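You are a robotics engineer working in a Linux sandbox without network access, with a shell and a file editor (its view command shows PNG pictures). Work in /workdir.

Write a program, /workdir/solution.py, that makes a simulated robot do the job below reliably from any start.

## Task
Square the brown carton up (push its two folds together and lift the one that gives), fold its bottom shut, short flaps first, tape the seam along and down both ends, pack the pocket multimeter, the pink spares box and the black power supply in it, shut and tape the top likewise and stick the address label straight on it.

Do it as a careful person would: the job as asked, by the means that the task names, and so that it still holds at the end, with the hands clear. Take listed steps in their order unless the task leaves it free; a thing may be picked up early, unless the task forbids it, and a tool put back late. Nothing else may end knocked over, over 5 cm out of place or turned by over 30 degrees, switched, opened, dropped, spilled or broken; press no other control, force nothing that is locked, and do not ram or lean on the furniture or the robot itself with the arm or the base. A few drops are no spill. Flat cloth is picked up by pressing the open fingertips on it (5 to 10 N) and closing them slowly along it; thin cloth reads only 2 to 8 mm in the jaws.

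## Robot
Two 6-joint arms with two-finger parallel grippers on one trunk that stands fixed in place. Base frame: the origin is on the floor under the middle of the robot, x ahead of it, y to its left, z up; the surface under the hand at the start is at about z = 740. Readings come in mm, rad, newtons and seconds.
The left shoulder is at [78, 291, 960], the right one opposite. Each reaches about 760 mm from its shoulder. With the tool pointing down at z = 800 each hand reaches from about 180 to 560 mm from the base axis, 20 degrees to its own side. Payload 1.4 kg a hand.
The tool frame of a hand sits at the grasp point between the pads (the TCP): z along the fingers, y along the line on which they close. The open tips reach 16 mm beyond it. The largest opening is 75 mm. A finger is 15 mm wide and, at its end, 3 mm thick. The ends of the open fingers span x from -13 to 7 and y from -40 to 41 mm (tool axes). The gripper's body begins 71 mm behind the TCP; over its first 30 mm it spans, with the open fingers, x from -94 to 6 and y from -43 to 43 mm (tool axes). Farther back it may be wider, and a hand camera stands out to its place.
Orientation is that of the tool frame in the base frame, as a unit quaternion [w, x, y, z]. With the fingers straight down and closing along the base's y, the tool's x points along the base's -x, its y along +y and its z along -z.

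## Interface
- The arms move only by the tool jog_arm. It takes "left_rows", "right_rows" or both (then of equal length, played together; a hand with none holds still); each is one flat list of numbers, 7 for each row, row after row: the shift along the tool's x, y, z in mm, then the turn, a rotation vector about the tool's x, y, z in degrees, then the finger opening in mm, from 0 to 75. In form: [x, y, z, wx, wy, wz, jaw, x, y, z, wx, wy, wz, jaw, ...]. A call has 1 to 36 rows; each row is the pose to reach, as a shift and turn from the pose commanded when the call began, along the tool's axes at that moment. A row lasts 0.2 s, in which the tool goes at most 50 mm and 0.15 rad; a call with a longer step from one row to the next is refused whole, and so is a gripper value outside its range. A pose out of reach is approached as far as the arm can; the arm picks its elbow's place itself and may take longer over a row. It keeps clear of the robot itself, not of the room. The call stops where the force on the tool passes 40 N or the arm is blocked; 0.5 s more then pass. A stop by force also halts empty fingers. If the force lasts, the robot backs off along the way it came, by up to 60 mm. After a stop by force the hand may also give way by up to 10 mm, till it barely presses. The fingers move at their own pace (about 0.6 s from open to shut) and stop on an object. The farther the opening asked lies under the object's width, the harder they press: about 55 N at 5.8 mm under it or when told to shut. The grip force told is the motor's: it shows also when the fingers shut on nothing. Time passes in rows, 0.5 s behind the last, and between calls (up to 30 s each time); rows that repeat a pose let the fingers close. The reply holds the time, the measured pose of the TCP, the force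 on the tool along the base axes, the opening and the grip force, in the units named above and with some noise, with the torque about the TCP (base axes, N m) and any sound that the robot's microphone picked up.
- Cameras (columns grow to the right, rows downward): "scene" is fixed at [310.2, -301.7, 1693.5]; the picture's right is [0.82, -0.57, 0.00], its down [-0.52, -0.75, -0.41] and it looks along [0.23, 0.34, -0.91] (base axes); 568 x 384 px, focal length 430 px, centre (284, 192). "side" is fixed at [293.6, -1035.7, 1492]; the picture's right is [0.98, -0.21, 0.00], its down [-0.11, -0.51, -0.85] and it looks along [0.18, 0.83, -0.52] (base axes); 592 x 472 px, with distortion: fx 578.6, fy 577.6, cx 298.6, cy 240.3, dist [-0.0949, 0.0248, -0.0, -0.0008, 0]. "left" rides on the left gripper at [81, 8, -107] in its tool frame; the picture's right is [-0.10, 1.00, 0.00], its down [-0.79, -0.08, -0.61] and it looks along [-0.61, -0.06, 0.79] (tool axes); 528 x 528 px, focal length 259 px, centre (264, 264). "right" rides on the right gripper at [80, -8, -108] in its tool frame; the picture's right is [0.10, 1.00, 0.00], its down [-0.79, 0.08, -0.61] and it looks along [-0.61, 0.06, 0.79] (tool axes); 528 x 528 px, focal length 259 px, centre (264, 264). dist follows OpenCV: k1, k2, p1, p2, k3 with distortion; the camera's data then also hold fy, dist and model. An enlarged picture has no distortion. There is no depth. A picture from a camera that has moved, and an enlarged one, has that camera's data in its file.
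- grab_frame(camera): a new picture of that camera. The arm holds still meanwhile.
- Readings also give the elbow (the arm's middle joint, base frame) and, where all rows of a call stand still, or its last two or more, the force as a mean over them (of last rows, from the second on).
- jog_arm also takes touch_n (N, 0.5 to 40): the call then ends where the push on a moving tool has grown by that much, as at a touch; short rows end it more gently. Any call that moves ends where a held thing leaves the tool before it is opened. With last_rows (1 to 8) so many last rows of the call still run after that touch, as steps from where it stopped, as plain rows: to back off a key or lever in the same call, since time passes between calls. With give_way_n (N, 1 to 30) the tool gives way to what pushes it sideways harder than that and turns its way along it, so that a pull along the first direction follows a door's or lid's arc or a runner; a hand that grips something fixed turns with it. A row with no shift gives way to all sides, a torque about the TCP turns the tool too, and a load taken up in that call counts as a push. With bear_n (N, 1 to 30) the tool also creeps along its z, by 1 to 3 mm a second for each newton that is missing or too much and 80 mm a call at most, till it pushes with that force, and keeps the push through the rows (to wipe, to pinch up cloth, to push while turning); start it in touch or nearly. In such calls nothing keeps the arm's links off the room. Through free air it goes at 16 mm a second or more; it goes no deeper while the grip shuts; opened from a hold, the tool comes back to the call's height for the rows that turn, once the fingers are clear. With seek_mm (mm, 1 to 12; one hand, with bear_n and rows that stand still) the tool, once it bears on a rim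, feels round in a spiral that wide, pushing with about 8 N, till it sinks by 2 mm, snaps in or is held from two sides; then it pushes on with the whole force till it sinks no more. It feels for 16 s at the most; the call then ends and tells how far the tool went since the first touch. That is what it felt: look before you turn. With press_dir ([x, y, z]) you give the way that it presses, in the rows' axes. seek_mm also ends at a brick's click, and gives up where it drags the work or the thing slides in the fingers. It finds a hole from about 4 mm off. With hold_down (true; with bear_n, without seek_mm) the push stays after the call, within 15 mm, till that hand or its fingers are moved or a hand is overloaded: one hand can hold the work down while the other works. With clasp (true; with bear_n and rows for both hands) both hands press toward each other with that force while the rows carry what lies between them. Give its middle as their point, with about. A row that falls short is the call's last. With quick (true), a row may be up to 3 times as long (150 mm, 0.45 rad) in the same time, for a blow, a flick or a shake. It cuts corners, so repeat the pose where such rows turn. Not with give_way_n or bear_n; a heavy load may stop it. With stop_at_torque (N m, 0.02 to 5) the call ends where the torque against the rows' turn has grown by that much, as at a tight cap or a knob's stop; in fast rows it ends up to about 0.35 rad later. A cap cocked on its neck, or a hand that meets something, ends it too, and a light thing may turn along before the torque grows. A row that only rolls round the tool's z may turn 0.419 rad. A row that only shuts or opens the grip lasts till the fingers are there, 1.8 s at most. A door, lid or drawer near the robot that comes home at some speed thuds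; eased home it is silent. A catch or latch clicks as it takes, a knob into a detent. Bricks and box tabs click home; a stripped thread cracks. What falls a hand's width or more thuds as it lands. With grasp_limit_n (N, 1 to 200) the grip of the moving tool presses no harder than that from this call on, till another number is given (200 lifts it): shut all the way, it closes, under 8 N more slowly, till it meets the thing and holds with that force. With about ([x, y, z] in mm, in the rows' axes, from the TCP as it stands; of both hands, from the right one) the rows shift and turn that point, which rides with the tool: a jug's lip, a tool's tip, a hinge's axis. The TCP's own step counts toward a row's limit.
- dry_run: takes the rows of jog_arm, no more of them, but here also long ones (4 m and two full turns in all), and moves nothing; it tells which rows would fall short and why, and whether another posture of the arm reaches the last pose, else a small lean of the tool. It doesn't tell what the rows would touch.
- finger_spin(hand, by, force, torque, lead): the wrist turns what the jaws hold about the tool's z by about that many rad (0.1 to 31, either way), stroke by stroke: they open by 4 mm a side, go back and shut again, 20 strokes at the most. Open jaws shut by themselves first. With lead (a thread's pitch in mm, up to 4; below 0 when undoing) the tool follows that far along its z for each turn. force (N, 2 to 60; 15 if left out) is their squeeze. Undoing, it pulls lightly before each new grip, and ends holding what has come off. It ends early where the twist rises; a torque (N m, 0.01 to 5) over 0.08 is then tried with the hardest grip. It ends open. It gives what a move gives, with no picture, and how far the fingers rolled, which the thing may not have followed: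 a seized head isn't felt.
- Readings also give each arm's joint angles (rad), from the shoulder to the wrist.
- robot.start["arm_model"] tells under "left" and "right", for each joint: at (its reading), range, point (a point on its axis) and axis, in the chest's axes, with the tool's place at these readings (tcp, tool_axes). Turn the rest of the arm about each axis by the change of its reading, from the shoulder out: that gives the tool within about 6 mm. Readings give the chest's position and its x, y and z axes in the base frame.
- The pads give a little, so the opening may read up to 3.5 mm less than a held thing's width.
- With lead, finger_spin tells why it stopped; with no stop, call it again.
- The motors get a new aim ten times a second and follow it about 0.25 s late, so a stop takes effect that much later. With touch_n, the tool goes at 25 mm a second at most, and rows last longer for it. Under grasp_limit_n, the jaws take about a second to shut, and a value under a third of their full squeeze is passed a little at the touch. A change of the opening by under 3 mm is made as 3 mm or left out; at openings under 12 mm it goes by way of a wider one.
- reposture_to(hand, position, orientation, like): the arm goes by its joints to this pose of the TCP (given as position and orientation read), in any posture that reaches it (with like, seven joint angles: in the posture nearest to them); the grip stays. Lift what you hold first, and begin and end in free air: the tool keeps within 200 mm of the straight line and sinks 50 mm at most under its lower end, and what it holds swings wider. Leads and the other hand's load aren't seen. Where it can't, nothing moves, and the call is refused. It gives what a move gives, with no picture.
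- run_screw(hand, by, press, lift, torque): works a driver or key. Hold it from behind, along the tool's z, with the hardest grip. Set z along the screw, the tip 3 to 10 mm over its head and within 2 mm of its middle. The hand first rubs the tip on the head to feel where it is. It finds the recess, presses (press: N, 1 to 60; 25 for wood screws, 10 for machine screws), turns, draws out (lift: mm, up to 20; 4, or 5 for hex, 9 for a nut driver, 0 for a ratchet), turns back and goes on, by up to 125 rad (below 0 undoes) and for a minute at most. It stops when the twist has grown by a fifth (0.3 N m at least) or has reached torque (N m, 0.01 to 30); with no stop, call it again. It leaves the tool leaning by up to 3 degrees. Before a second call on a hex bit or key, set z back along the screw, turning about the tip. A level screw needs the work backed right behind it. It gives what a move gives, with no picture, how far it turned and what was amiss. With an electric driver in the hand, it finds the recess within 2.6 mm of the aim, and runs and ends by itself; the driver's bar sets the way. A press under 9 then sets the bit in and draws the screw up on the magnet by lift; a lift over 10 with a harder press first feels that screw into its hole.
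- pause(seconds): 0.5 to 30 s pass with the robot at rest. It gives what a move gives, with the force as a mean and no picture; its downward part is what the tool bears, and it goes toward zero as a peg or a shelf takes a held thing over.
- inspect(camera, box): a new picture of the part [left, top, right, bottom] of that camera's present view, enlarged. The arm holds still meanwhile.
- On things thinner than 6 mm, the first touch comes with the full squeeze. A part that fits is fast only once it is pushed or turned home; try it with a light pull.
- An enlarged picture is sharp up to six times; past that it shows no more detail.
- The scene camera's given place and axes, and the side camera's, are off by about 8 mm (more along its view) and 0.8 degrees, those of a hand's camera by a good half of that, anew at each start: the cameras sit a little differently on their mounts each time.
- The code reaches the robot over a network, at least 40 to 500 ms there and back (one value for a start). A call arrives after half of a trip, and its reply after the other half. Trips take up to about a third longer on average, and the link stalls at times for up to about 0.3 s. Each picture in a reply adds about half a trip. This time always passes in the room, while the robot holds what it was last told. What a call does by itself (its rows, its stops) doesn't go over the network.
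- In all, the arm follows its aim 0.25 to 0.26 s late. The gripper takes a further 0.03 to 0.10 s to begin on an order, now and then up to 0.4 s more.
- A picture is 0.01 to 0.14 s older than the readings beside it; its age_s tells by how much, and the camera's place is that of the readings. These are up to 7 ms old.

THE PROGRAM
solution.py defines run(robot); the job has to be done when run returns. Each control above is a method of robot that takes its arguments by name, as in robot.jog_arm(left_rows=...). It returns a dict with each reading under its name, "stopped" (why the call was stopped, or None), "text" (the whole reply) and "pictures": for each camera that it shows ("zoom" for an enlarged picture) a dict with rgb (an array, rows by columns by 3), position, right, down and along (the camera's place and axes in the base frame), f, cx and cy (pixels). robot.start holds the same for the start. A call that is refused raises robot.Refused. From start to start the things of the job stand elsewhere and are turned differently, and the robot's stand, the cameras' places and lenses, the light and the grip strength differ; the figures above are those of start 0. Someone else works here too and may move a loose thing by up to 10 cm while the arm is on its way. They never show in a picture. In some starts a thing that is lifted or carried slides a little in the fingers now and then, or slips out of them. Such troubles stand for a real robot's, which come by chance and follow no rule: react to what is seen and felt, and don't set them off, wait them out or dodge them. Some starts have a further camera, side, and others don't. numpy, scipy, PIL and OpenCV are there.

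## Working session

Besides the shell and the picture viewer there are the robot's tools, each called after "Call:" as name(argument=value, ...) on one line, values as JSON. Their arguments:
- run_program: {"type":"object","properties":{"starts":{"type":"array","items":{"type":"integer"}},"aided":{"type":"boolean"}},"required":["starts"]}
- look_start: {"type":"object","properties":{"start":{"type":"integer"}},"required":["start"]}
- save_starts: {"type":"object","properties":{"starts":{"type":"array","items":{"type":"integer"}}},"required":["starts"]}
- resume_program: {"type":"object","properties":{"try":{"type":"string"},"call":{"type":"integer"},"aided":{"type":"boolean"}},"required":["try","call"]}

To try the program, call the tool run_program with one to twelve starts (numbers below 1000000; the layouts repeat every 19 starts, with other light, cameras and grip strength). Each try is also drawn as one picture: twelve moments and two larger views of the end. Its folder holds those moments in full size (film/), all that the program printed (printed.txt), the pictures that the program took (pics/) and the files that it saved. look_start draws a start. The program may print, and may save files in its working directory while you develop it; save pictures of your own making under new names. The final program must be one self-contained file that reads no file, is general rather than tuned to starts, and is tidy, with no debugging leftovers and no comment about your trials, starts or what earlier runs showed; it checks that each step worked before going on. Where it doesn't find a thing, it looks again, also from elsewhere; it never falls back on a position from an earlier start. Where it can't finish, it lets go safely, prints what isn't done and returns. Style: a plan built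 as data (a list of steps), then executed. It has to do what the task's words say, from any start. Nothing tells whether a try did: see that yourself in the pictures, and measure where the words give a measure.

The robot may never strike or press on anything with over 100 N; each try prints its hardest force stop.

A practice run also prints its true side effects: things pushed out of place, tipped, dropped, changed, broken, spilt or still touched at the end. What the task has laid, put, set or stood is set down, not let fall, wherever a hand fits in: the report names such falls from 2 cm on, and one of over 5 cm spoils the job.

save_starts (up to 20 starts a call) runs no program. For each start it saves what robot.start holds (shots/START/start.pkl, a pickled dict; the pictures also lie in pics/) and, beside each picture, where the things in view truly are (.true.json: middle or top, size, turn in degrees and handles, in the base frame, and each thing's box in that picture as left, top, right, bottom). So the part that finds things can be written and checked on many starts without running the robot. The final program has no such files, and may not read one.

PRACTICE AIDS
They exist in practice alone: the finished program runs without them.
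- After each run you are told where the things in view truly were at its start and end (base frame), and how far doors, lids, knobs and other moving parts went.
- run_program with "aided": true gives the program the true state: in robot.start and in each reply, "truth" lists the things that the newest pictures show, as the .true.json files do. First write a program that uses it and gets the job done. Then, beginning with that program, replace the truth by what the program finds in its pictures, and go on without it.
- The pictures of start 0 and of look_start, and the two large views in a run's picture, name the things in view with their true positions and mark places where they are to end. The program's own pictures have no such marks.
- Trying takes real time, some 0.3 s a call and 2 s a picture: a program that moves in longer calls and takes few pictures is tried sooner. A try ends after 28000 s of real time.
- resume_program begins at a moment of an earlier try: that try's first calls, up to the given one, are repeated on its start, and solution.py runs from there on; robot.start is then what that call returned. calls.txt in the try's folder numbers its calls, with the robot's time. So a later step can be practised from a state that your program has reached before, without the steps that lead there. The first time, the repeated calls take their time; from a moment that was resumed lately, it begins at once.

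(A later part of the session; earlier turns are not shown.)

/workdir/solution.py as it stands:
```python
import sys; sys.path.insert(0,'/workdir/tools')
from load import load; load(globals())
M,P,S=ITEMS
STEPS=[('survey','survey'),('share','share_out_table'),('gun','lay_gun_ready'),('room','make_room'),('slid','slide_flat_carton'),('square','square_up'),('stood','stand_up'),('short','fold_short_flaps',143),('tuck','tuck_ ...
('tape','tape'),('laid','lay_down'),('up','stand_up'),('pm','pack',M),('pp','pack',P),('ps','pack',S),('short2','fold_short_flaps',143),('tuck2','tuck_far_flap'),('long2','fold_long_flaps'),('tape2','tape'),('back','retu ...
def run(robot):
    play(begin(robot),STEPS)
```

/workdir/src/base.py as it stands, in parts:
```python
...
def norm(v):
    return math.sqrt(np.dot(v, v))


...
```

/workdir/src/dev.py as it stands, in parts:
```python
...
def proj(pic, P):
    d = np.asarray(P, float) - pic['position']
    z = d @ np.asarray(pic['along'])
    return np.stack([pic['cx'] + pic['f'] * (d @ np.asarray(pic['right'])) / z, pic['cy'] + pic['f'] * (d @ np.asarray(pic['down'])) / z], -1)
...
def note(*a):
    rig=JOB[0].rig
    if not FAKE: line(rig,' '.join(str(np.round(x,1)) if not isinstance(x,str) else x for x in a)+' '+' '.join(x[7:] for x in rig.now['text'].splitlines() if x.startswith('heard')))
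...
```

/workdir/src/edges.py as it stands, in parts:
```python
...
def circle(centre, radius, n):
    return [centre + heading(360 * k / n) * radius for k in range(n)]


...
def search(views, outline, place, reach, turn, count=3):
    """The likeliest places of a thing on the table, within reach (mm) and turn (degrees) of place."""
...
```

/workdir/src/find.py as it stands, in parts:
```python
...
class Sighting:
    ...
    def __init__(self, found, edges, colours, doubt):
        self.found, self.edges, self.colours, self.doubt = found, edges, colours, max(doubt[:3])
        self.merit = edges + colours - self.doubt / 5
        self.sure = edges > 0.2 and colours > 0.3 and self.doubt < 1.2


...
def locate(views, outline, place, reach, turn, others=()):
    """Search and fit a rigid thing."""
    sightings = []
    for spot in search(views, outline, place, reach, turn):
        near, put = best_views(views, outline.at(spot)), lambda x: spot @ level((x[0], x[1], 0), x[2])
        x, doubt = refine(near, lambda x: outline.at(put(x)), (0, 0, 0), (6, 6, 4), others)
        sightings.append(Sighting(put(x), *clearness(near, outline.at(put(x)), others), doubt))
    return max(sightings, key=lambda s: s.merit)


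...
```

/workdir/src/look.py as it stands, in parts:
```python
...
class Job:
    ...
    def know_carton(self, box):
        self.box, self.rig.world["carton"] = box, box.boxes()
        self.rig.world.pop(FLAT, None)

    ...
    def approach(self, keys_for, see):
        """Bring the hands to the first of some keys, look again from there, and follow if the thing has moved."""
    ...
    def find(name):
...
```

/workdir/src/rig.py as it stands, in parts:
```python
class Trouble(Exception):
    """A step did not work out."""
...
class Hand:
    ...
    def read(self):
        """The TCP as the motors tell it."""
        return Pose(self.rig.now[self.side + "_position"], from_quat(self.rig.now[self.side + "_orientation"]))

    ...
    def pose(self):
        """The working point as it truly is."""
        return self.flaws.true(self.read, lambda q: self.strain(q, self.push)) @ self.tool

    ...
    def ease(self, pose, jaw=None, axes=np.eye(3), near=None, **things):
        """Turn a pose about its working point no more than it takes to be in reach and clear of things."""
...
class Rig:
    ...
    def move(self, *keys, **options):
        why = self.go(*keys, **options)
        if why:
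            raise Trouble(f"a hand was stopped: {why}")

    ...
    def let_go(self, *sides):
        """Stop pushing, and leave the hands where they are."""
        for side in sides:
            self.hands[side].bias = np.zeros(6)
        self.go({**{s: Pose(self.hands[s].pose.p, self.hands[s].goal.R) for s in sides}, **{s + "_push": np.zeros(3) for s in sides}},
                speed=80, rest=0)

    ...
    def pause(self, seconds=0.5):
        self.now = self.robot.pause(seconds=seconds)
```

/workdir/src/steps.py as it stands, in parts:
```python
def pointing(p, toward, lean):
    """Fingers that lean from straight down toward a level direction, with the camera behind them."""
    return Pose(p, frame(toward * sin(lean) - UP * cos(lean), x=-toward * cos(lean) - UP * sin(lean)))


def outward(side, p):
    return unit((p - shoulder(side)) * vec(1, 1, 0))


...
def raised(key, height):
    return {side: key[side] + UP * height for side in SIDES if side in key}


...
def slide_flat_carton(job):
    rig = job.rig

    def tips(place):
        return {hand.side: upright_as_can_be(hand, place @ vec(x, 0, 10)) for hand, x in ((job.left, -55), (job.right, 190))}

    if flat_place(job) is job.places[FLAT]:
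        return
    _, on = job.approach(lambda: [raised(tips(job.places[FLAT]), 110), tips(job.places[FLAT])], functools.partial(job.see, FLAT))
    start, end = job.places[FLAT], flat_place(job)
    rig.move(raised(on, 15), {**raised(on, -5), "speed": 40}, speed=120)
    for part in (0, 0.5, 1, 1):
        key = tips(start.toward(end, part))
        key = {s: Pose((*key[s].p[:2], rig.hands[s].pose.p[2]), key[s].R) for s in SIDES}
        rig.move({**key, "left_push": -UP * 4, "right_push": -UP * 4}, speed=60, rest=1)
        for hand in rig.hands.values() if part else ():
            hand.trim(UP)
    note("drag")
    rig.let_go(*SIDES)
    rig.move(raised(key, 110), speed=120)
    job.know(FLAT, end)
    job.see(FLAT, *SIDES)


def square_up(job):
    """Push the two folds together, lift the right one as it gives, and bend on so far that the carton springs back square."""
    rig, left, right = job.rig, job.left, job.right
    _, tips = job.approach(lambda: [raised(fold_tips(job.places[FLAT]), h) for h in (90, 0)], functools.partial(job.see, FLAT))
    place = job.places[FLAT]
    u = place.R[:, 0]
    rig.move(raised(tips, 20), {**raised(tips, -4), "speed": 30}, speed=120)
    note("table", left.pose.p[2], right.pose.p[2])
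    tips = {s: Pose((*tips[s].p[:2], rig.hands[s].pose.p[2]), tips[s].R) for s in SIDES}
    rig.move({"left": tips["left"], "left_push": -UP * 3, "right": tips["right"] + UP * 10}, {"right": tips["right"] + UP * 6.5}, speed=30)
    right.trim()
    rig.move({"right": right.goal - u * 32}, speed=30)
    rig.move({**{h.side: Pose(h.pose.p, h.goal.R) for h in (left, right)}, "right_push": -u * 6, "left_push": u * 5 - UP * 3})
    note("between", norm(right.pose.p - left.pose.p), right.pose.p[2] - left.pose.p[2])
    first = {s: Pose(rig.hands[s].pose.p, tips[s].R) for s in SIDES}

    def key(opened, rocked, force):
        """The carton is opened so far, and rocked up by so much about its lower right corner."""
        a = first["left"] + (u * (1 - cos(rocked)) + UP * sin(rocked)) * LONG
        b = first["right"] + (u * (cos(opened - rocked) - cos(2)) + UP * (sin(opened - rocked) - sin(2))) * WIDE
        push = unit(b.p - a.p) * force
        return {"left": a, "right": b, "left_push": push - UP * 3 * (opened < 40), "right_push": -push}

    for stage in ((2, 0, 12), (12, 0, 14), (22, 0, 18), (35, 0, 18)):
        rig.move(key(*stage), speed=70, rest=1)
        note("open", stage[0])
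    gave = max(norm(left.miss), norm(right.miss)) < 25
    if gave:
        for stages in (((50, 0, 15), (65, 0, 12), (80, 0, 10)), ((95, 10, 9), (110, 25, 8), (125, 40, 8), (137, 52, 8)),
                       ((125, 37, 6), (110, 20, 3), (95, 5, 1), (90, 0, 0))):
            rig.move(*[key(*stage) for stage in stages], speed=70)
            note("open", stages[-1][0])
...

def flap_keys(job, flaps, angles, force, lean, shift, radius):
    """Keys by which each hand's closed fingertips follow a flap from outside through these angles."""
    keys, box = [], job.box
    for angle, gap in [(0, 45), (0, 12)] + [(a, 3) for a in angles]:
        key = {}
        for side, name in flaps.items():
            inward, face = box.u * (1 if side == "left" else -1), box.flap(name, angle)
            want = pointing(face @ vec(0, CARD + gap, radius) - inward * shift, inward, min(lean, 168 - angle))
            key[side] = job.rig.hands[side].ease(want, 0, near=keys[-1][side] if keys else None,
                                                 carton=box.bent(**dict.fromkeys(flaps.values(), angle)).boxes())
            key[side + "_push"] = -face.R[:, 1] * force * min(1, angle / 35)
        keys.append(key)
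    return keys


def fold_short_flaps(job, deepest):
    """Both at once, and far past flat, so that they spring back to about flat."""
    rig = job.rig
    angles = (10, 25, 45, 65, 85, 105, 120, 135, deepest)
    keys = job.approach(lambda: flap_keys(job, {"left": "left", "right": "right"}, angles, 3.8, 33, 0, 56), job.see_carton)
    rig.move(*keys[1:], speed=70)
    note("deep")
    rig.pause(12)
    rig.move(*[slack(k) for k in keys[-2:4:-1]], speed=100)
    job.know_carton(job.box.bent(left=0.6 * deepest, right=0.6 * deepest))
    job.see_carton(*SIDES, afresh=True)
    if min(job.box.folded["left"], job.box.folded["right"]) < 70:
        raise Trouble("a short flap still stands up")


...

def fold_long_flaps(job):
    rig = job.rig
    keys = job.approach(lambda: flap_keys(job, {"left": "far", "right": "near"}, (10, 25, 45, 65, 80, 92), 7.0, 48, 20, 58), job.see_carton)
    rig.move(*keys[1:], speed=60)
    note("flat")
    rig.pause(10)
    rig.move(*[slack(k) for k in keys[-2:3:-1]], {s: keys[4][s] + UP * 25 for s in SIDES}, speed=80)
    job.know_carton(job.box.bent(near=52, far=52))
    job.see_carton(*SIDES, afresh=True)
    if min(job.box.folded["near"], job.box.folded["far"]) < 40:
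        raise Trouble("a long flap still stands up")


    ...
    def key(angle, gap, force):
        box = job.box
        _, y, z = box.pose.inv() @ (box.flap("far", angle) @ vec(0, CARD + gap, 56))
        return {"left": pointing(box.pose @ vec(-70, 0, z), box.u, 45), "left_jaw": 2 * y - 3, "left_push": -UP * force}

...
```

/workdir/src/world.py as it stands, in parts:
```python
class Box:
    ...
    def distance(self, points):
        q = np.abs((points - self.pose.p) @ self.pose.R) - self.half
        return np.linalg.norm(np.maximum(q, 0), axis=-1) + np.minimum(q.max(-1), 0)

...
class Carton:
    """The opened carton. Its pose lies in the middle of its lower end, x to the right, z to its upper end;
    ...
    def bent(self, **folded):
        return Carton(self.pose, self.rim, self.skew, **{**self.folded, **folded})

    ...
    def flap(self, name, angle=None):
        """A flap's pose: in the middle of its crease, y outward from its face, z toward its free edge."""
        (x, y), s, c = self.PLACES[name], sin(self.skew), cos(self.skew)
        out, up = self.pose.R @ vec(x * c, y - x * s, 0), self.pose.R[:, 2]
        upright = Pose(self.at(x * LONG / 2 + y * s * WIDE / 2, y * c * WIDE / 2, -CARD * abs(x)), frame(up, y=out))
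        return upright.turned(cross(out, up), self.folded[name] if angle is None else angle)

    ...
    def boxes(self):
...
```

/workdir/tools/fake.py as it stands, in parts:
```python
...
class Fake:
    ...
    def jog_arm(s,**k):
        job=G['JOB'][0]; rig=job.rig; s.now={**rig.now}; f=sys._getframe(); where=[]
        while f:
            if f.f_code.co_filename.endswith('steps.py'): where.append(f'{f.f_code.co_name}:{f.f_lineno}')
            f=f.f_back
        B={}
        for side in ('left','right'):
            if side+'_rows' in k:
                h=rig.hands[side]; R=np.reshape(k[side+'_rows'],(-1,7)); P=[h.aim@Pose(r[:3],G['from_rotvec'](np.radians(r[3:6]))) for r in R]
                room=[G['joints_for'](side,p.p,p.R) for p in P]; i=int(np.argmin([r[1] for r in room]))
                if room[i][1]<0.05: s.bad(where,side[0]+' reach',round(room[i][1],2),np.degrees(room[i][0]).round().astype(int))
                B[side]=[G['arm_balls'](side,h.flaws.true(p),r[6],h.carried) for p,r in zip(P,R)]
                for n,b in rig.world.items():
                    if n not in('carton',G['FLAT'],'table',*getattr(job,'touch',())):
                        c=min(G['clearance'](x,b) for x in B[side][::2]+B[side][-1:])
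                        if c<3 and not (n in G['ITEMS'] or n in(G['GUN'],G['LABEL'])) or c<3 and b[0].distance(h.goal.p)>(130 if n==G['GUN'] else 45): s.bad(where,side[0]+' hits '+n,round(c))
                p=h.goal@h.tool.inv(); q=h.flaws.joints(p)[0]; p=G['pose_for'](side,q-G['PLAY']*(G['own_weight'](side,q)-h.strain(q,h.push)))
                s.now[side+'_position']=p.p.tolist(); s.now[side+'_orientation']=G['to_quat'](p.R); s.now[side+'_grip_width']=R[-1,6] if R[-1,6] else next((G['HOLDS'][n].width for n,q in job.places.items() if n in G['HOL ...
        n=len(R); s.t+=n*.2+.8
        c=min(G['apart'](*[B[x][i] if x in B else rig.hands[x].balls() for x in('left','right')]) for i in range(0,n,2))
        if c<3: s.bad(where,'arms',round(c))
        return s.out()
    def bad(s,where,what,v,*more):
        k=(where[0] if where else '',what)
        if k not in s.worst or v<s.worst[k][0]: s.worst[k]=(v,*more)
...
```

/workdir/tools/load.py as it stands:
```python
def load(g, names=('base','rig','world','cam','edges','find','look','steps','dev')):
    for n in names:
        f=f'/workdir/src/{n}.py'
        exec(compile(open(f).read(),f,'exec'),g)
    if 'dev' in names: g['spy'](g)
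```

View /workdir/runs/048_start0/film.png

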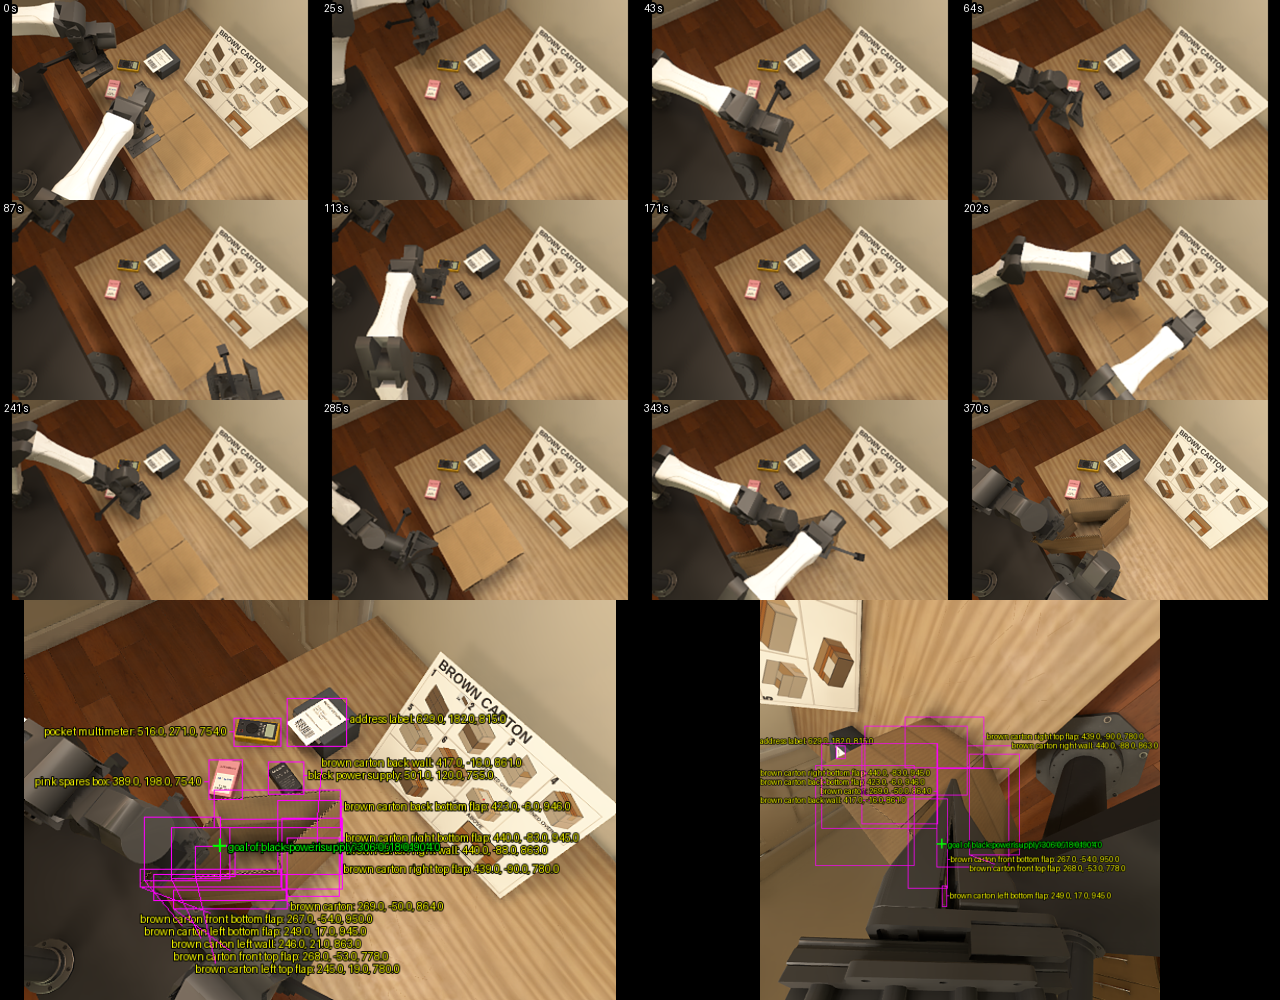

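```bash
cd /workdir
python3 - <<'E'
s=open('/workdir/src/steps.py').read()
a=s.index('    for stage in ((2, 0, 12)'); b=s.index('    rig.let_go(*SIDES)\n    rig.move({"left": left.goal - u * 8')
s=s[:a]+'''    rig.move(key(2, 0, 10), speed=70)
    span = norm(right.pose.p - left.pose.p)
    for force in (12, 15, 18, 21, 24):
        rig.move(key(22, 0, force), speed=60, rest=3)
        note("open", force)
        gave = norm(right.pose.p - left.pose.p) < span - 7
        if gave:
            rig.move(key(50, 0, 13), key(65, 0, 10), key(80, 0, 8), key(95, 10, 8), key(110, 25, 8), key(125, 40, 8), key(137, 52, 8), speed=70)
            rig.pause(25)
            note("far")
            rig.move(key(125, 37, 6), key(110, 20, 3), key(95, 5, 1), key(90, 0, 0), speed=70)
            break
'''+s[b:]
s=s.replace('''tips["right"] + UP * 10}, {"right": tips["right"] + UP * 6.5}, speed=30)''','''tips["right"] + UP * 13}, {"right": tips["right"] + UP * 9.5}, speed=30)''')
s=s.replace('''def flap_keys(job, flaps, angles, force, lean, shift, radius):
    """Keys by which each hand's closed fingertips follow a flap from outside through these angles."""
    keys, box = [], job.box
''','''def flap_keys(job, flaps, angles, force, lean, shift, radius):
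    """Keys by which each hand's closed fingertips follow a flap from outside through these angles;
    shift takes the left tips from the flap's middle, and the right ones the other way."""
    keys, box = [], Carton(job.box.pose, job.box.rim, **job.box.folded)
''')
s=s.replace('''            inward, face = box.u * (1 if side == "left" else -1), box.flap(name, angle)
            want = pointing(face @ vec(0, CARD + gap, radius) - inward * shift, inward, min(lean, 168 - angle))''','''            s, face = 1 if side == "left" else -1, box.flap(name, angle)
            want = pointing(face @ vec(0, CARD + gap, radius) + box.pose.R @ shift * s, box.u * s, min(lean, 168 - angle))''')
s=s.replace('''def fold_short_flaps(job, deepest):
    """Both at once, and far past flat, so that they spring back to about flat."""''','''def fold(job, keys, name):
    """Follow two flaps; give up if they do not yield."""
    for part in (keys[1:4], keys[4:5], keys[5:]):
        job.rig.move(*part, speed=65, rest=1)
        note("fold")
        if part[-1] is not keys[-1] and max(norm(job.left.miss), norm(job.right.miss)) > 16:
            raise Trouble(f"the {name} flaps are caught")


def fold_short_flaps(job, deepest):
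    """Both at once, along the carton's longer diagonal to bring it square, and far past flat, as they spring back."""''')
s=s.replace('''angles, 3.8, 33, 0, 56), job.see_carton)
    rig.move(*keys[1:], speed=70)
    note("deep")
''','''angles, 3.8, 33, vec(0, -1.4 * job.box.skew, 0), 56), job.see_carton)
    fold(job, keys, "short")
''').replace("job.know_carton(job.box.bent(left=0.6 * deepest, right=0.6 * deepest))","job.know_carton(Carton(job.box.pose, job.box.rim, left=0.6 * deepest, right=0.6 * deepest))")
s=s.replace('''7.0, 48, 20, 58), job.see_carton)
    rig.move(*keys[1:], speed=60)
    note("flat")
''','''7.0, 48, vec(-20, 0, 0), 58), job.see_carton)
    fold(job, keys, "long")
''')
s=s.replace('''            s, face = 1 if side == "left" else -1, box.flap(name, angle)''','''            s, face = 1 if side == "left" else -1, box.flap(name, max(angle, min(box.folded[name], 40)))''')
open('/workdir/src/steps.py','w').write(s)
s=open('/workdir/src/find.py').read()
s=s.replace("edges > 0.2 and","edges > 0.27 and").replace("for spot in search(views, outline, place, reach, turn):","for spot in [place] + search(views, outline, place, reach, turn):")
open('/workdir/src/find.py','w').write(s)
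E
python3 tools/fake.py 0 | cut -c1-150
```

```text
0 89s cpu3 [ 410. -170.]  ('TROUBLE', 'square', Trouble('the fold did not give'))
```

Call:
run_program(starts=[0,7,16], aided=true)

```text
start 0: the program ran to its end; ended at 437 s after 163 calls; force stops 0; side effects: none; picture: runs/049_start0/film.png
truly, at the start (base frame, mm): pocket multimeter middle [516.0, 271.0, 754.0], turned -132.0 degrees; brown carton inside top [474.0, -66.0, 818.0], turned -89.0 degrees; pink spares box middle [389.0, 198.0, 754.0], turned 136.0 degrees; black power supply middle [501.0, 120.0, 755.0], turned 1.0 degrees; address label middle [629.0, 182.0, 815.0], turned -87.0 degrees; brown carton front bottom flap middle [430.0, -67.0, 742.0], turned to 0.0 degrees (shut 90.0, open 0.0); brown carton left bottom flap middle [433.0, -32.0, 748.0], turned to 0.0 degrees (shut 90.0, open 0.0); brown carton back bottom flap middle [432.0, -217.0, 751.0], turned to 0.0 degrees (shut 90.0, open 0.0); brown carton right bottom flap middle [436.0, -252.0, 744.0], turned to -0.0 degrees (shut 90.0, open 0.0); brown carton left wall middle [516.0, -31.0, 748.0], turned to 2.0 degrees (shut 90.0, open 0.0); brown carton back wall middle [518.0, -216.0, 751.0], turned to 178.0 degrees (shut 90.0, open 0.0); brown carton right wall middle [519.0, -251.0, 744.0], turned to 2.0 degrees (shut 90.0, open 0.0); brown carton left top flap middle [598.0, -29.0, 748.0], turned to 0.0 degrees (shut 90.0, open 0.0); brown carton front top flap middle [602.0, -65.0, 742.0], turned to 0.0 degrees (shut 90.0, open 0.0); brown carton back top flap middle [605.0, -214.0, 751.0], turned to 0.0 degrees (shut 90.0, open 0.0); brown carton right top flap middle [601.0, -250.0, 744.0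], turned to -0.0 degrees (shut 90.0, open 0.0)
truly, at the end (base frame, mm): brown carton middle [407.0, -182.0, 864.0], turned -29.0 degrees; pocket multimeter middle [516.0, 271.0, 754.0], turned -132.0 degrees; brown carton inside top [444.0, -115.0, 906.0], turned -29.0 degrees; pink spares box middle [389.0, 198.0, 754.0], turned 136.0 degrees; black power supply middle [501.0, 120.0, 755.0], turned 1.0 degrees; address label middle [629.0, 182.0, 815.0], turned -87.0 degrees; brown carton front bottom flap middle [407.0, -181.0, 950.0], turned to 0.6 degrees (shut 90.0, open 0.0); brown carton left bottom flap middle [382.0, -82.0, 906.0], turned to 93.4 degrees (shut 90.0, open 0.0); brown carton back bottom flap middle [478.0, -68.0, 945.0], turned to 31.4 degrees (shut 90.0, open 0.0); brown carton left wall middle [350.0, -62.0, 864.0], turned to 87.4 degrees (shut 90.0, open 0.0); brown carton right bottom flap middle [512.0, -151.0, 909.0], turned to 89.0 degrees (shut 90.0, open 0.0); brown carton back wall middle [488.0, -51.0, 864.0], turned to 92.6 degrees (shut 90.0, open 0.0); brown carton right wall middle [545.0, -171.0, 864.0], turned to 87.4 degrees (shut 90.0, open 0.0); brown carton front top flap middle [406.0, -183.0, 778.0], turned to -1.3 degrees (shut 90.0, open 0.0); brown carton left top flap middle [350.0, -62.0, 782.0], turned to -0.0 degrees (shut 90.0, open 0.0); brown carton back top flap middle [487.0, -52.0, 778.0], turned to 1.2 degrees (shut 90.0, open 0.0)
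truly, parts that move: brown carton front bottom flap turns from 90 (shut) to 0 (open) degrees: 0 at the start, -5.2 to 9.2 on the way, 0.6 at the end; brown carton left bottom flap turns from 90 (shut) to 0 (open) degrees: 0 at the start, 0 to 154 on the way, 93.4 at the end; brown carton back bottom flap turns from 90 (shut) to 0 (open) degrees: 0 at the start, -3.3 to 59.3 on the way, 31.4 at the end; brown carton right bottom flap turns from 90 (shut) to 0 (open) degrees: -0 at the start, -0 to 138.9 on the way, 89 at the end; brown carton left wall turns from 90 (shut) to 0 (open) degrees: 2 at the start, 2 to 135 on the way, 87.4 at the end; brown carton back wall turns from 90 (shut) to 0 (open) degrees: 178 at the start, 45 to 178 on the way, 92.6 at the end; brown carton right wall turns from 90 (shut) to 0 (open) degrees: 2 at the start, 2 to 135 on the way, 87.4 at the end; brown carton left top flap turns from 90 (shut) to 0 (open) degrees: 0 at the start, 0 to 0 on the way, -0 at the end

start 7: the program ran to its end; ended at 456 s after 164 calls; force stops 0; side effects: ship carton front bottom is still touched; picture: runs/049_start7/film.png
truly, at the start (base frame, mm): brown carton middle [439.0, -73.0, 742.0], turned -99.0 degrees; pocket multimeter middle [553.0, 270.0, 754.0], turned -11.0 degrees; brown carton inside top [397.0, -66.0, 818.0], turned -99.0 degrees; pink spares box middle [387.0, 138.0, 754.0], turned -158.0 degrees; black power supply middle [516.0, 125.0, 755.0], turned -108.0 degrees; address label middle [668.0, 159.0, 815.0], turned -85.0 degrees; brown carton front bottom flap middle [354.0, -59.0, 742.0], turned to 0.0 degrees (shut 90.0, open 0.0); brown carton left bottom flap middle [363.0, -25.0, 748.0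], turned to 0.0 degrees (shut 90.0, open 0.0); brown carton back bottom flap middle [330.0, -207.0, 751.0], turned to 0.0 degrees (shut 90.0, open 0.0); brown carton left wall middle [445.0, -38.0, 748.0], turned to 2.0 degrees (shut 90.0, open 0.0); brown carton right bottom flap middle [328.0, -242.0, 744.0], turned to -0.0 degrees (shut 90.0, open 0.0); brown carton back wall middle [415.0, -221.0, 751.0], turned to 178.0 degrees (shut 90.0, open 0.0); brown carton right wall middle [409.0, -255.0, 744.0], turned to 2.0 degrees (shut 90.0, open 0.0); brown carton left top flap middle [526.0, -51.0, 748.0], turned to 0.0 degrees (shut 90.0, open 0.0); brown carton front top flap middle [524.0, -87.0, 742.0], turned to 0.0 degrees (shut 90.0, open 0.0); brown carton back top flap middle [500.0, -234.0, 751.0], turned to 0.0 degrees (shut 90.0, open 0.0)
truly, at the end (base frame, mm): brown carton middle [405.0, -182.0, 864.0], turned -29.0 degrees; pocket multimeter middle [553.0, 270.0, 754.0], turned -11.0 degrees; brown carton inside top [442.0, -115.0, 906.0], turned -29.0 degrees; pink spares box middle [387.0, 138.0, 754.0], turned -158.0 degrees; black power supply middle [516.0, 125.0, 755.0], turned -108.0 degrees; address label middle [668.0, 159.0, 815.0], turned -85.0 degrees; brown carton front bottom flap middle [406.0, -182.0, 950.0], turned to 1.0 degrees (shut 90.0, open 0.0); brown carton left bottom flap middle [380.0, -82.0, 909.0], turned to 89.3 degrees (shut 90.0, open 0.0); brown carton back bottom flap middle [475.0, -69.0, 944.0], turned to 32.1 degrees (shut 90.0, open 0.0); brown carton left wall middle [347.0, -62.0, 864.0], turned to 87.8 degrees (shut 90.0, open 0.0); brown carton right bottom flap middle [510.0, -151.0, 910.0], turned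 to 88.1 degrees (shut 90.0, open 0.0); brown carton back wall middle [485.0, -51.0, 864.0], turned to 92.2 degrees (shut 90.0, open 0.0); brown carton right wall middle [543.0, -171.0, 864.0], turned to 87.8 degrees (shut 90.0, open 0.0); brown carton front top flap middle [405.0, -182.0, 778.0], turned to -0.0 degrees (shut 90.0, open 0.0); brown carton left top flap middle [347.0, -62.0, 782.0], turned to 0.1 degrees (shut 90.0, open 0.0); brown carton back top flap middle [484.0, -52.0, 778.0], turned to 1.7 degrees (shut 90.0, open 0.0)
truly, parts that move: brown carton front bottom flap turns from 90 (shut) to 0 (open) degrees: 0 at the start, -2 to 7.4 on the way, 1 at the end; brown carton left bottom flap turns from 90 (shut) to 0 (open) degrees: 0 at the start, 0 to 147.4 on the way, 89.3 at the end; brown carton back bottom flap turns from 90 (shut) to 0 (open) degrees: 0 at the start, -2.3 to 59.9 on the way, 32.1 at the end; brown carton left wall turns from 90 (shut) to 0 (open) degrees: 2 at the start, 2 to 135 on the way, 87.8 at the end; brown carton right bottom flap turns from 90 (shut) to 0 (open) degrees: -0 at the start, -0 to 143.2 on the way, 88.1 at the end; brown carton back wall turns from 90 (shut) to 0 (open) degrees: 178 at the start, 45 to 178 on the way, 92.2 at the end; brown carton right wall turns from 90 (shut) to 0 (open) degrees: 2 at the start, 2 to 135 on the way, 87.8 at the end; brown carton left top flap turns from 90 (shut) to 0 (open) degrees: 0 at the start, 0 to 0.1 on the way, 0.1 at the end

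start 16: the program ran to its end; ended at 512 s after 191 calls; force stops 0; side effects: ship carton front bottom is still touched; picture: runs/049_start16/film.png
truly, at the start (base frame, mm): pocket multimeter middle [457.0, 198.0, 754.0], turned -113.0 degrees; brown carton inside top [332.0, -247.0, 818.0], turned -73.0 degrees; pink spares box middle [360.0, 77.0, 754.0], turned 102.0 degrees; black power supply middle [459.0, 17.0, 755.0], turned 12.0 degrees; address label middle [602.0, 72.0, 815.0], turned -71.0 degrees; brown carton left wall middle [362.0, -201.0, 748.0], turned to 2.0 degrees (shut 90.0, open 0.0); brown carton left bottom flap middle [283.0, -226.0, 748.0], turned to 0.0 degrees (shut 90.0, open 0.0); brown carton left top flap middle [441.0, -177.0, 748.0], turned to 0.0 degrees (shut 90.0, open 0.0); brown carton front bottom flap middle [290.0, -260.0, 742.0], turned to 0.0 degrees (shut 90.0, open 0.0); brown carton front top flap middle [455.0, -210.0, 742.0], turned to 0.0 degrees (shut 90.0, open 0.0); brown carton back wall middle [416.0, -378.0, 751.0], turned to 178.0 degrees (shut 90.0, open 0.0); brown carton back bottom flap middle [334.0, -404.0, 751.0], turned to 0.0 degrees (shut 90.0, open 0.0); brown carton back top flap middle [499.0, -353.0, 751.0], turned to 0.0 degrees (shut 90.0, open 0.0); carton leaflet middle [702.0, -235.0, 873.0], turned -85.0 degrees; label feeder middle [627.0, 81.0, 777.0], turned -71.0 degrees
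truly, at the end (base frame, mm): brown carton middle [388.0, -187.0, 864.0], turned -35.0 degrees; pocket multimeter middle [457.0, 198.0, 754.0], turned -113.0 degrees; brown carton inside top [432.0, -124.0, 906.0], turned -35.0 degrees; pink spares box middle [329.0, 125.0, 754.0], turned 110.0 degrees; black power supply middle [455.0, 100.0, 755.0], turned 31.0 degrees; address label middle [602.0, 72.0, 815.0], turned -71.0 degrees; brown carton front bottom flap middle [389.0, -187.0, 950.0], turned to 0.4 degrees (shut 90.0, open 0.0); brown carton left bottom flap middle [374.0, -85.0, 908.0], turned to 90.4 degrees (shut 90.0, open 0.0); brown carton back bottom flap middle [470.0, -81.0, 945.0], turned to 31.3 degrees (shut 90.0, open 0.0); brown carton left wall middle [344.0, -62.0, 864.0], turned to 87.4 degrees (shut 90.0, open 0.0); brown carton right bottom flap middle [496.0, -167.0, 909.0], turned to 89.0 degrees (shut 90.0, open 0.0); brown carton back wall middle [482.0, -65.0, 864.0], turned to 92.6 degrees (shut 90.0, open 0.0); brown carton right wall middle [527.0, -190.0, 864.0], turned to 87.4 degrees (shut 90.0, open 0.0); brown carton left top flap middle [344.0, -62.0, 782.0], turned to -0.0 degrees (shut 90.0, open 0.0); brown carton front top flap middle [388.0, -187.0, 778.0], turned to -1.0 degrees (shut 90.0, open 0.0); brown carton back top flap middle [481.0, -66.0, 778.0], turned to 2.0 degrees (shut 90.0, open 0.0)
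truly, parts that move: brown carton left wall turns from 90 (shut) to 0 (open) degrees: 2 at the start, 2 to 135 on the way, 87.4 at the end; brown carton left bottom flap turns from 90 (shut) to 0 (open) degrees: 0 at the start, 0 to 149.3 on the way, 90.4 at the end; brown carton left top flap turns from 90 (shut) to 0 (open) degrees: 0 at the start, 0 to 0 on the way, -0 at the end; brown carton front bottom flap turns from 90 (shut) to 0 (open) degrees: 0 at the start, -4.3 to 9.1 on the way, 0.4 at the end; brown carton front top flap turns from 90 (shut) to 0 (open) degrees: 0 at the start, -1 to 0.8 on the way, -1 at the end; brown carton back wall turns from 90 (shut) to 0 (open) degrees: 178 at the start, 45 to 178 on the way, 92.6 at the end; brown carton back bottom flap turns from 90 (shut) to 0 (open) degrees: 0 at the start, -2 to 59.2 on the way, 31.3 at the end; brown carton back top flap turns from 90 (shut) to 0 (open) degrees: 0 at the start, 0 to 2 on the way, 2 at the end
```

```bash
cd /workdir && for d in runs/049*; do echo == $d; sed -n '/MARK slid/,$p' $d/log.txt | cut -c1-150; done
```

```text
== runs/049_start0
MARK slid call 89 t=220
   see carton p37 e0.38 c0.94 d0.3  moved [0.9 0.1] err [ 0.4 -1.1] -0.3
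table 740.2 740.1  lm-2,-1,4 F-4,8,14 rm-1,-1,4 F-3,0,10 lw=2 C 406 -133 742 -89 0
between 371.5 6.2  lm-1,0,1 F0,7,4 rm-2,0,0 F-2,-5,0 lw=2 C 405 -122 742 -89 0
open 12  lm2,1,0 F-2,13,-1 rm-4,0,-1 F-1,-11,2 lw=22 C 405 -122 742 -90 0
open 15  lm4,1,0 F1,15,-2 rm-6,1,-1 F0,-16,5 lw=22 C 406 -121 743 -91 0
open 18  lm6,1,1 F1,19,-3 rm-7,1,-1 F1,-20,6 lw=22 C 407 -121 743 -91 1
open 21  lm10,0,2 F1,22,-2 rm-9,1,0 F-1,-23,7 lw=23 C 409 -122 744 -92 1
far  lm6,5,-1 F0,11,2 rm-2,-3,0 F-1,-10,0 lw=135 C 408 -158 829 -95 53
   see box p39 e0.50 d0.1  moved [6.3 1.3] err [ 1.9 -3.1] -0.5 skew 2/2 [ 7 -1  0 -3] lw=88 1s
MARK square call 113 t=294
   see box p41 e0.68 d0.4  moved [2.9 0.2] err [ 2.4 -0.4] -0.7 skew 2/2 [ 1 -1 -1  2] kB=1 lw=88 1s
pinch 3.1  lm-1,1,-3 F-2,2,-1 rm0,0,1 F0,-1,0 kB=-2 lw=87 C 430 -120 807 -90 33
down 3.1  lm2,-1,2 F3,-4,4 rm0,0,1 F0,-1,0 lw=84 C 351 -208 864 -50 90
   see box p42 e0.50 d0.1  moved [6.8 0.1] err [-1.4 -4. ] -0.4 skew 6/6 [ 0 -2  0  1] ft=1 lw=84 1s
MARK stood call 126 t=328
   see box p44 e0.67 d0.1  moved [1.5 0.5] err [-1.3 -2.4] 0.1 skew 7/6 [-5  1  0  0] ft=1 lw=84 1s
fold  lm-4,6,-2 F-2,4,3 rm3,-5,-1 F7,-3,3 ft=1 lB=21 lw=83 rB=24 C 346 -220 864 -44 90
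fold  lm-4,5,-3 F0,0,4 rm5,-7,-1 F5,-4,3 kB=-3 fB=-3 ft=1 lB=40 lw=83 rB=41 C 346 -220 864 -44 90
fold  lm-4,6,-4 F0,2,0 rm3,-2,-1 F3,3,2 kB=-2 kt=1 fB=-2 ft=1 lB=152 lw=87 rB=139 C 354 -225 864 -45 90
   see box p46 e0.49 d0.1  moved [9.4 4.5] err [-2.2 -2.3] -0.4 skew 2/3 [96 94 -1  0] kB=-2 kt=1 fB=-2 lB=95 lw=87 rB=94 2s
MARK short call 141 t=376
   see box p48 e0.59 d0.1  moved [0.9 0.6] err [-1.9 -1.4] 0.2 skew 2/3 [96 94 -2 -1] kB=-2 kt=1 fB=-2 lB=95 lw=87 rB=94 2s
held 2.8  lm0,0,0 F1,-1,0 rm0,-1,1 F0,0,2 kB=-2 kt=1 fB=-1 lB=95 lw=88 rB=95 C 354 -225 864 -45 90
tucked  lm0,-2,0 F0,1,6 rm0,-1,1 F0,0,1 kB=59 kt=1 fB=-5 lB=95 lw=87 rB=95 C 353 -226 864 -45 90
   see box p50 e0.51 d0.1  moved [2.4 0.6] err [-0.1 -0.9] -0.4 skew 1/2 [96 88 -2 32] kB=31 kt=1 fB=-1 lB=94 lw=88 rB=88 2s
MARK tuck call 154 t=414
   see box p52 e0.52 d0.1  moved [1.3 0.1] err [-1.1  0.1] -0.3 skew 1/2 [97 90 -1 32] kB=31 kt=1 fB=-1 lB=94 lw=88 rB=88 2s
fold  lm-7,0,-4 F1,3,2 rm10,0,2 F-4,-3,0 kB=49 kt=1 fB=9 lB=93 lw=87 rB=89 C 374 -217 864 -37 90
fold  lm-19,-1,-16 F1,-1,1 rm18,6,1 F-2,0,0 kB=31 kt=1 ft=-1 lB=93 lw=87 rB=89 C 407 -182 864 -29 90
TROUBLE long the long flaps are caught
MARK trouble call 163 t=437
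== runs/049_start16
MARK slid call 117 t=282
   see carton p45 e0.38 c0.94 d0.4  moved [1.8 0.2] err [-0.4  1.4] 0.0
table 739.7 739.3  lm-1,0,4 F-3,6,11 rm0,0,3 F-2,0,8 lw=2 C 389 -153 742 -89 0
between 371.0 5.8  lm-1,0,0 F1,6,3 rm-3,0,0 F0,-6,1 lw=2 C 389 -141 743 -89 0
open 12  lm-1,0,-1 F-1,14,2 rm-3,-2,-4 F1,-13,1 lw=20 C 388 -140 743 -90 0
open 15  lm0,0,0 F0,15,-1 rm-4,-1,-2 F1,-16,4 lw=21 C 388 -140 743 -90 0
open 18  lm8,-1,2 F1,17,0 rm-10,-1,-2 F-1,-18,5 lw=22 C 393 -141 744 -92 1
open 21  lm18,-4,8 F2,19,-2 rm-17,-3,-2 F-3,-21,7 lw=24 C 398 -144 747 -95 3
far  lm1,11,-10 F0,10,-2 rm-5,5,5 F-1,-12,11 lw=135 C 387 -177 824 -94 49
   see box p47 e0.56 d0.1  moved [9.3 2.1] err [0.8 0. ] -0.1 skew -2/-2 [ 0 -1  0  1] lw=92 1s
MARK square call 141 t=357
   see box p49 e0.58 d0.4  moved [1.8 0.3] err [3.2 0.2] 0.2 skew -2/-2 [-1 -1  0  2] kB=2 lw=92 1s
pinch 3.2  lm-2,1,-3 F-2,1,-1 rm0,-1,0 F0,0,0 kB=-2 lw=89 C 411 -137 805 -92 32
down 3.2  lm2,-1,4 F2,-2,6 rm0,-1,0 F0,1,0 lw=89 C 343 -217 864 -50 90
   see box p50 e0.54 d0.1  moved [1.8 0.1] err [-0.3 -1.1] -0.1 skew 1/1 [ 0 -1  0  0] lw=89 1s
MARK stood call 154 t=395
   see box p52 e0.65 d0.1  moved [1.5 0. ] err [ 1.2 -1.3] -0.1 skew 1/1 [-2  1 -1  0] lw=89 1s
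fold  lm-4,5,-3 F-4,4,2 rm0,-5,-2 F6,-4,0 lB=25 lw=88 rB=23 C 339 -214 864 -51 90
fold  lm-4,5,-3 F-5,5,0 rm2,-5,-1 F4,-3,2 lB=43 lw=88 rB=40 C 340 -215 864 -51 90
fold  lm-5,6,-5 F-1,2,1 rm2,-2,0 F4,1,2 lB=148 lw=88 rB=142 C 340 -215 864 -51 90
   see box p54 e0.58 d0.1  moved [3.  0.9] err [ 0.  -1.6] -0.0 skew 2/2 [92 86  0  0] lB=90 lw=88 rB=86 2s
MARK short call 169 t=443
   see box p56 e0.57 d0.1  moved [2.1 0.2] err [0.4 0.5] -0.2 skew 1/2 [92 87 -2  0] lB=90 lw=88 rB=86 2s
held 3.0  lm0,-1,0 F0,0,0 rm-1,0,1 F1,0,1 lB=94 lw=88 rB=94 C 340 -214 864 -51 90
tucked  lm-1,-1,1 F1,1,6 rm-1,0,1 F0,0,1 kB=59 fB=-4 ft=1 lB=94 lw=89 rB=95 C 339 -215 864 -51 90
   see box p58 e0.52 d0.1  moved [2.9 0.4] err [-2.   1.6] 0.2 skew 3/2 [90 86 -3 33] kB=31 fB=-1 lB=90 lw=88 rB=87 2s
MARK tuck call 182 t=486
   see box p60 e0.56 d0.1  moved [3.1 0.3] err [ 0.4 -0.4] -0.1 skew 1/2 [93 89 -3 32] kB=31 fB=-1 lB=90 lw=88 rB=87 2s
fold  lm-8,0,-5 F3,2,2 rm9,1,1 F-2,-4,3 kB=50 kt=2 fB=9 lB=90 lw=88 rB=89 C 359 -208 864 -43 90
fold  lm-24,3,-20 F0,0,0 rm20,4,0 F0,-1,0 kB=31 kt=2 ft=-1 lB=90 lw=87 rB=89 C 388 -187 864 -35 90
TROUBLE long the long flaps are caught
MARK trouble call 191 t=511
== runs/049_start7
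MARK slid call 89 t=230
   see carton p37 e0.42 c0.95 d0.3  moved [2.1 0.5] err [ 0.5 -0.6] -0.6
table 740.1 740.8  lm-2,0,4 F-4,5,9 rm-1,0,5 F-3,0,11 lw=2 C 404 -138 742 -91 0
between 372.9 5.5  lm-1,-1,0 F-2,10,6 rm-4,0,-1 F-2,-5,1 lw=2 C 405 -127 742 -93 0
open 12  lm1,1,0 F0,13,3 rm-4,-6,-4 F-1,-15,0 lw=2 C 405 -125 756 -93 7
open 15  lm1,1,0 F-3,18,1 rm-3,-5,-3 F-1,-18,1 lw=2 C 405 -125 756 -93 7
open 18  lm2,2,0 F-1,20,-1 rm-7,-4,-4 F-3,-20,2 lw=2 C 405 -124 756 -94 7
open 21  lm4,0,1 F3,20,-2 rm-13,0,-3 F-1,-22,4 lw=22 C 404 -127 743 -96 1
open 24  lm10,-1,4 F1,26,-2 rm-17,1,-1 F-3,-26,8 lw=23 C 408 -127 744 -97 1
far  lm1,8,-8 F0,11,0 rm1,-1,1 F0,-11,6 lw=135 C 403 -165 825 -93 50
   see box p39 e0.58 d0.1  moved [10.5  0.8] err [-1.1 -2.5] -0.3 skew -3/-2 [ 0  0  2 -2] lw=92 1s
MARK square call 114 t=306
   see box p41 e0.61 d0.4  moved [4.6 0.5] err [ 2.3 -2.2] -0.8 skew -3/-2 [0 1 0 0] lw=92 1s
pinch 3.2  lm-1,2,-2 F-2,2,-1 rm-1,1,-2 F-1,0,0 kB=-2 lw=89 C 429 -124 807 -94 33
down 3.2  lm2,0,5 F0,0,5 rm-1,1,-2 F0,0,0 lw=90 C 359 -217 864 -50 90
   see box p42 e0.49 d0.1  moved [1.7 0.2] err [-1.9 -1.4] 0.0 skew -0/0 [ 1 -2  1  0] ft=1 lw=90 1s
MARK stood call 127 t=344
   see box p44 e0.61 d0.1  moved [0.9 0.4] err [-1.1 -1.1] 0.5 skew 0/0 [-1  1  0  0] ft=1 lw=90 1s
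fold  lm-4,5,-2 F-3,3,3 rm2,-4,-2 F0,-3,-1 ft=1 lB=26 lw=89 rB=23 C 357 -214 865 -49 90
fold  lm-3,4,-4 F-6,8,-1 rm3,-5,-2 F6,-3,2 ft=1 lB=46 lw=89 rB=41 C 357 -214 864 -49 90
fold  lm-4,6,-4 F-2,3,1 rm3,-1,-1 F2,2,1 ft=1 lB=146 lw=89 rB=143 C 357 -214 864 -49 90
   see box p46 e0.54 d0.1  moved [4.4 0.3] err [-2.2 -1.5] -0.8 skew 1/1 [90 86  2  1] ft=1 lB=89 lw=89 rB=87 2s
MARK short call 142 t=393
   see box p48 e0.56 d0.1  moved [0.4 0.7] err [-2.1 -1.9] -1.5 skew -0/1 [90 87  2  0] ft=1 lB=89 lw=89 rB=87 2s
held 3.0  lm0,0,0 F0,0,0 rm0,0,0 F0,0,2 ft=1 lB=97 lw=89 rB=97 C 357 -213 864 -50 90
tucked  lm-1,-1,-1 F-1,3,5 rm0,0,0 F-1,-1,1 kB=60 fB=-2 ft=1 lB=98 lw=90 rB=97 C 356 -214 864 -50 90
   see box p50 e0.52 d0.1  moved [1.6 0.3] err [-1.7 -1.5] -0.8 skew -1/0 [91 87 -1 32] kB=32 fB=-1 lB=89 lw=90 rB=87 2s
MARK tuck call 155 t=433
   see box p52 e0.49 d0.1  moved [1.5 1. ] err [-0.9 -0.4] 0.2 skew 1/0 [88 88 -2 32] kB=32 fB=-1 lB=89 lw=90 rB=87 2s
fold  lm-7,0,-4 F-1,5,1 rm14,1,0 F-4,-3,-1 kB=52 kt=1 fB=7 lB=89 lw=88 rB=88 C 383 -204 864 -38 90
fold  lm-23,2,-19 F2,0,0 rm22,3,-2 F-2,-1,-1 kB=32 kt=2 fB=1 lB=89 lw=88 rB=88 C 405 -183 864 -29 90
TROUBLE long the long flaps are caught
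MARK trouble call 164 t=455
```

```bash
cd /workdir
python3 - <<'E'
s=open('/workdir/src/steps.py').read()
s=s.replace("for force in (12, 15, 18, 21, 24):\n        rig.move(key(22, 0, force)","for force in (11, 14, 17, 20):\n        rig.move(key(30, 0, force)")
a=s.index('def flap_keys'); b=s.index('def fold(job')
s=s[:a]+'''def flap_keys(job, flaps, stages, force, lean, shift):
    """Keys by which each hand's closed fingertips follow its flap from outside; a stage is the two flaps' angles,
    and shift takes the left tips from their flap's middle, and the right ones the other way."""
    keys, box = [], Carton(job.box.pose, job.box.rim, **job.box.folded)
    for stage, gap in [((0, 0), 45), ((0, 0), 12)] + [(stage, 3) for stage in stages]:
        key, angles = {}, {name: max(angle, box.folded[name]) for name, angle in zip(flaps, stage)}
        for side, s, name in zip(SIDES, (1, -1), flaps):
            face = box.flap(name, angles[name])
            want = pointing(face @ vec(0, CARD + gap, 56) + box.pose.R @ shift * s, box.u * s, min(lean, 168 - angles[name]))
            key[side] = job.rig.hands[side].ease(want, 0, near=keys[-1][side] if keys else None, carton=box.bent(**angles).boxes())
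            key[side + "_push"] = -face.R[:, 1] * force * min(1, (angles[name] - box.folded[name]) / 28)
        keys.append(key)
    return keys


'''+s[b:]
s=s.replace("for part in (keys[1:4], keys[4:5], keys[5:]):","for part in (keys[1:4], keys[4:6], keys[6:8], keys[8:]):")
s=s.replace('''    angles = (10, 25, 45, 65, 85, 105, 120, 135, deepest)
    keys = job.approach(lambda: flap_keys(job, {"left": "left", "right": "right"}, angles, 3.8, 33, vec(0, -1.4 * job.box.skew, 0), 56), job.see_carton)''','''    stages = [(angle, angle) for angle in (10, 25, 45, 65, 85, 105, 120, 135, deepest)]
    keys = job.approach(lambda: flap_keys(job, SIDES, stages, 4.0, 33, vec(0, -1.4 * job.box.skew, 0)), job.see_carton)''')
a=s.index('def fold_long_flaps'); b=s.index('    job.know_carton(job.box.bent(near=52')
s=s[:a]+'''def fold_long_flaps(job):
    """The far one first; the left hand then bears on it and holds the carton against the right."""
    rig = job.rig
    stages = ((46, 10), (60, 15), (76, 15), (90, 15), (90, 28), (90, 45), (90, 65), (90, 80), (90, 92))
    keys = job.approach(lambda: flap_keys(job, ("far", "near"), stages, 7.2, 48, vec(-20, 0, 0)), job.see_carton)
    for key, down in zip(keys[2:], (3, 6, 7, 12, 12, 12, 12, 12, 10)):
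        key["left_push"] = -key["right_push"] * (1, 1, 0) - UP * down
    fold(job, keys, "long")
    rig.pause(10)
    rig.move(*[{"left": a["left"], "right": b["right"], "left_push": UP * 0, "right_push": UP * 0} for a, b in zip(keys[4:1:-1], keys[9:6:-1])],
             raised({"left": keys[2]["left"], "right": keys[7]["right"]}, 25), speed=80)
'''+s[b:]
open('/workdir/src/steps.py','w').write(s)
s=open('/workdir/tools/fake.py').read()
s=s.replace("s.bad(where,side[0]+' hits '+n,round(c))","s.bad(where,side[0]+' hits '+n,round(c),min(((G['clearance'](y[None],b),tuple(y.round().astype(int).tolist())) for x in B[side][::2]+B[side][-1:] for y in x[np.argsort(np.min([q.distance(x[:,:3]) for q in b],0)-x[:,3])[:1]]))[1])")
open('/workdir/tools/fake.py','w').write(s)
E
python3 tools/fake.py 4 | cut -c1-150
```

```text
4 1051s cpu29 [ 390. -180.]  
     stand_up:273 l hits stand 1 (157, -113, 899, 15) 
     put_down:113 arms -8 
     tuck_far_flap:343 l hits stand 3 (180, -18, 924, 46) 
     hold_aside:388 l hits address label -6 (471, -11, 811, 2) 
     roll:405 r hits stand -10 (141, -16, 890, 15) 
     tape:432 l hits address label -3 (456, -25, 816, 2)
```

```bash
cd /workdir && cat > /tmp/w/st.py <<'E'
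import sys,os; sys.path.insert(0,'/workdir/tools'); os.chdir('/tmp/w')
from load import load; load(globals())
ims=[]
for n in (0,4):
  S=pickle.load(open(f'/workdir/shots/{n}/start.pkl','rb'))
  for c in ('scene','side'):
    if c not in S['pictures']: continue
    p=S['pictures'][c]; im=np.clip(255*(p['rgb']/255.)**0.55,0,255).astype(np.uint8).copy()
    for x,col in((150,(255,0,0)),(120,(0,255,0))):
        for y in range(-450,451,30): cv2.circle(im,tuple(proj(p,(x,y,885)).astype(int).tolist()),1,col,-1)
    ims.append(im[:,:300])
W=np.zeros((480,300*len(ims),3),np.uint8)
for j,i in enumerate(ims): W[:i.shape[0],300*j:300*j+300]=i[:480]
Image.fromarray(W).save('/workdir/v/a.png')
E
python3 /tmp/w/st.py
```

```text
(no output)
```

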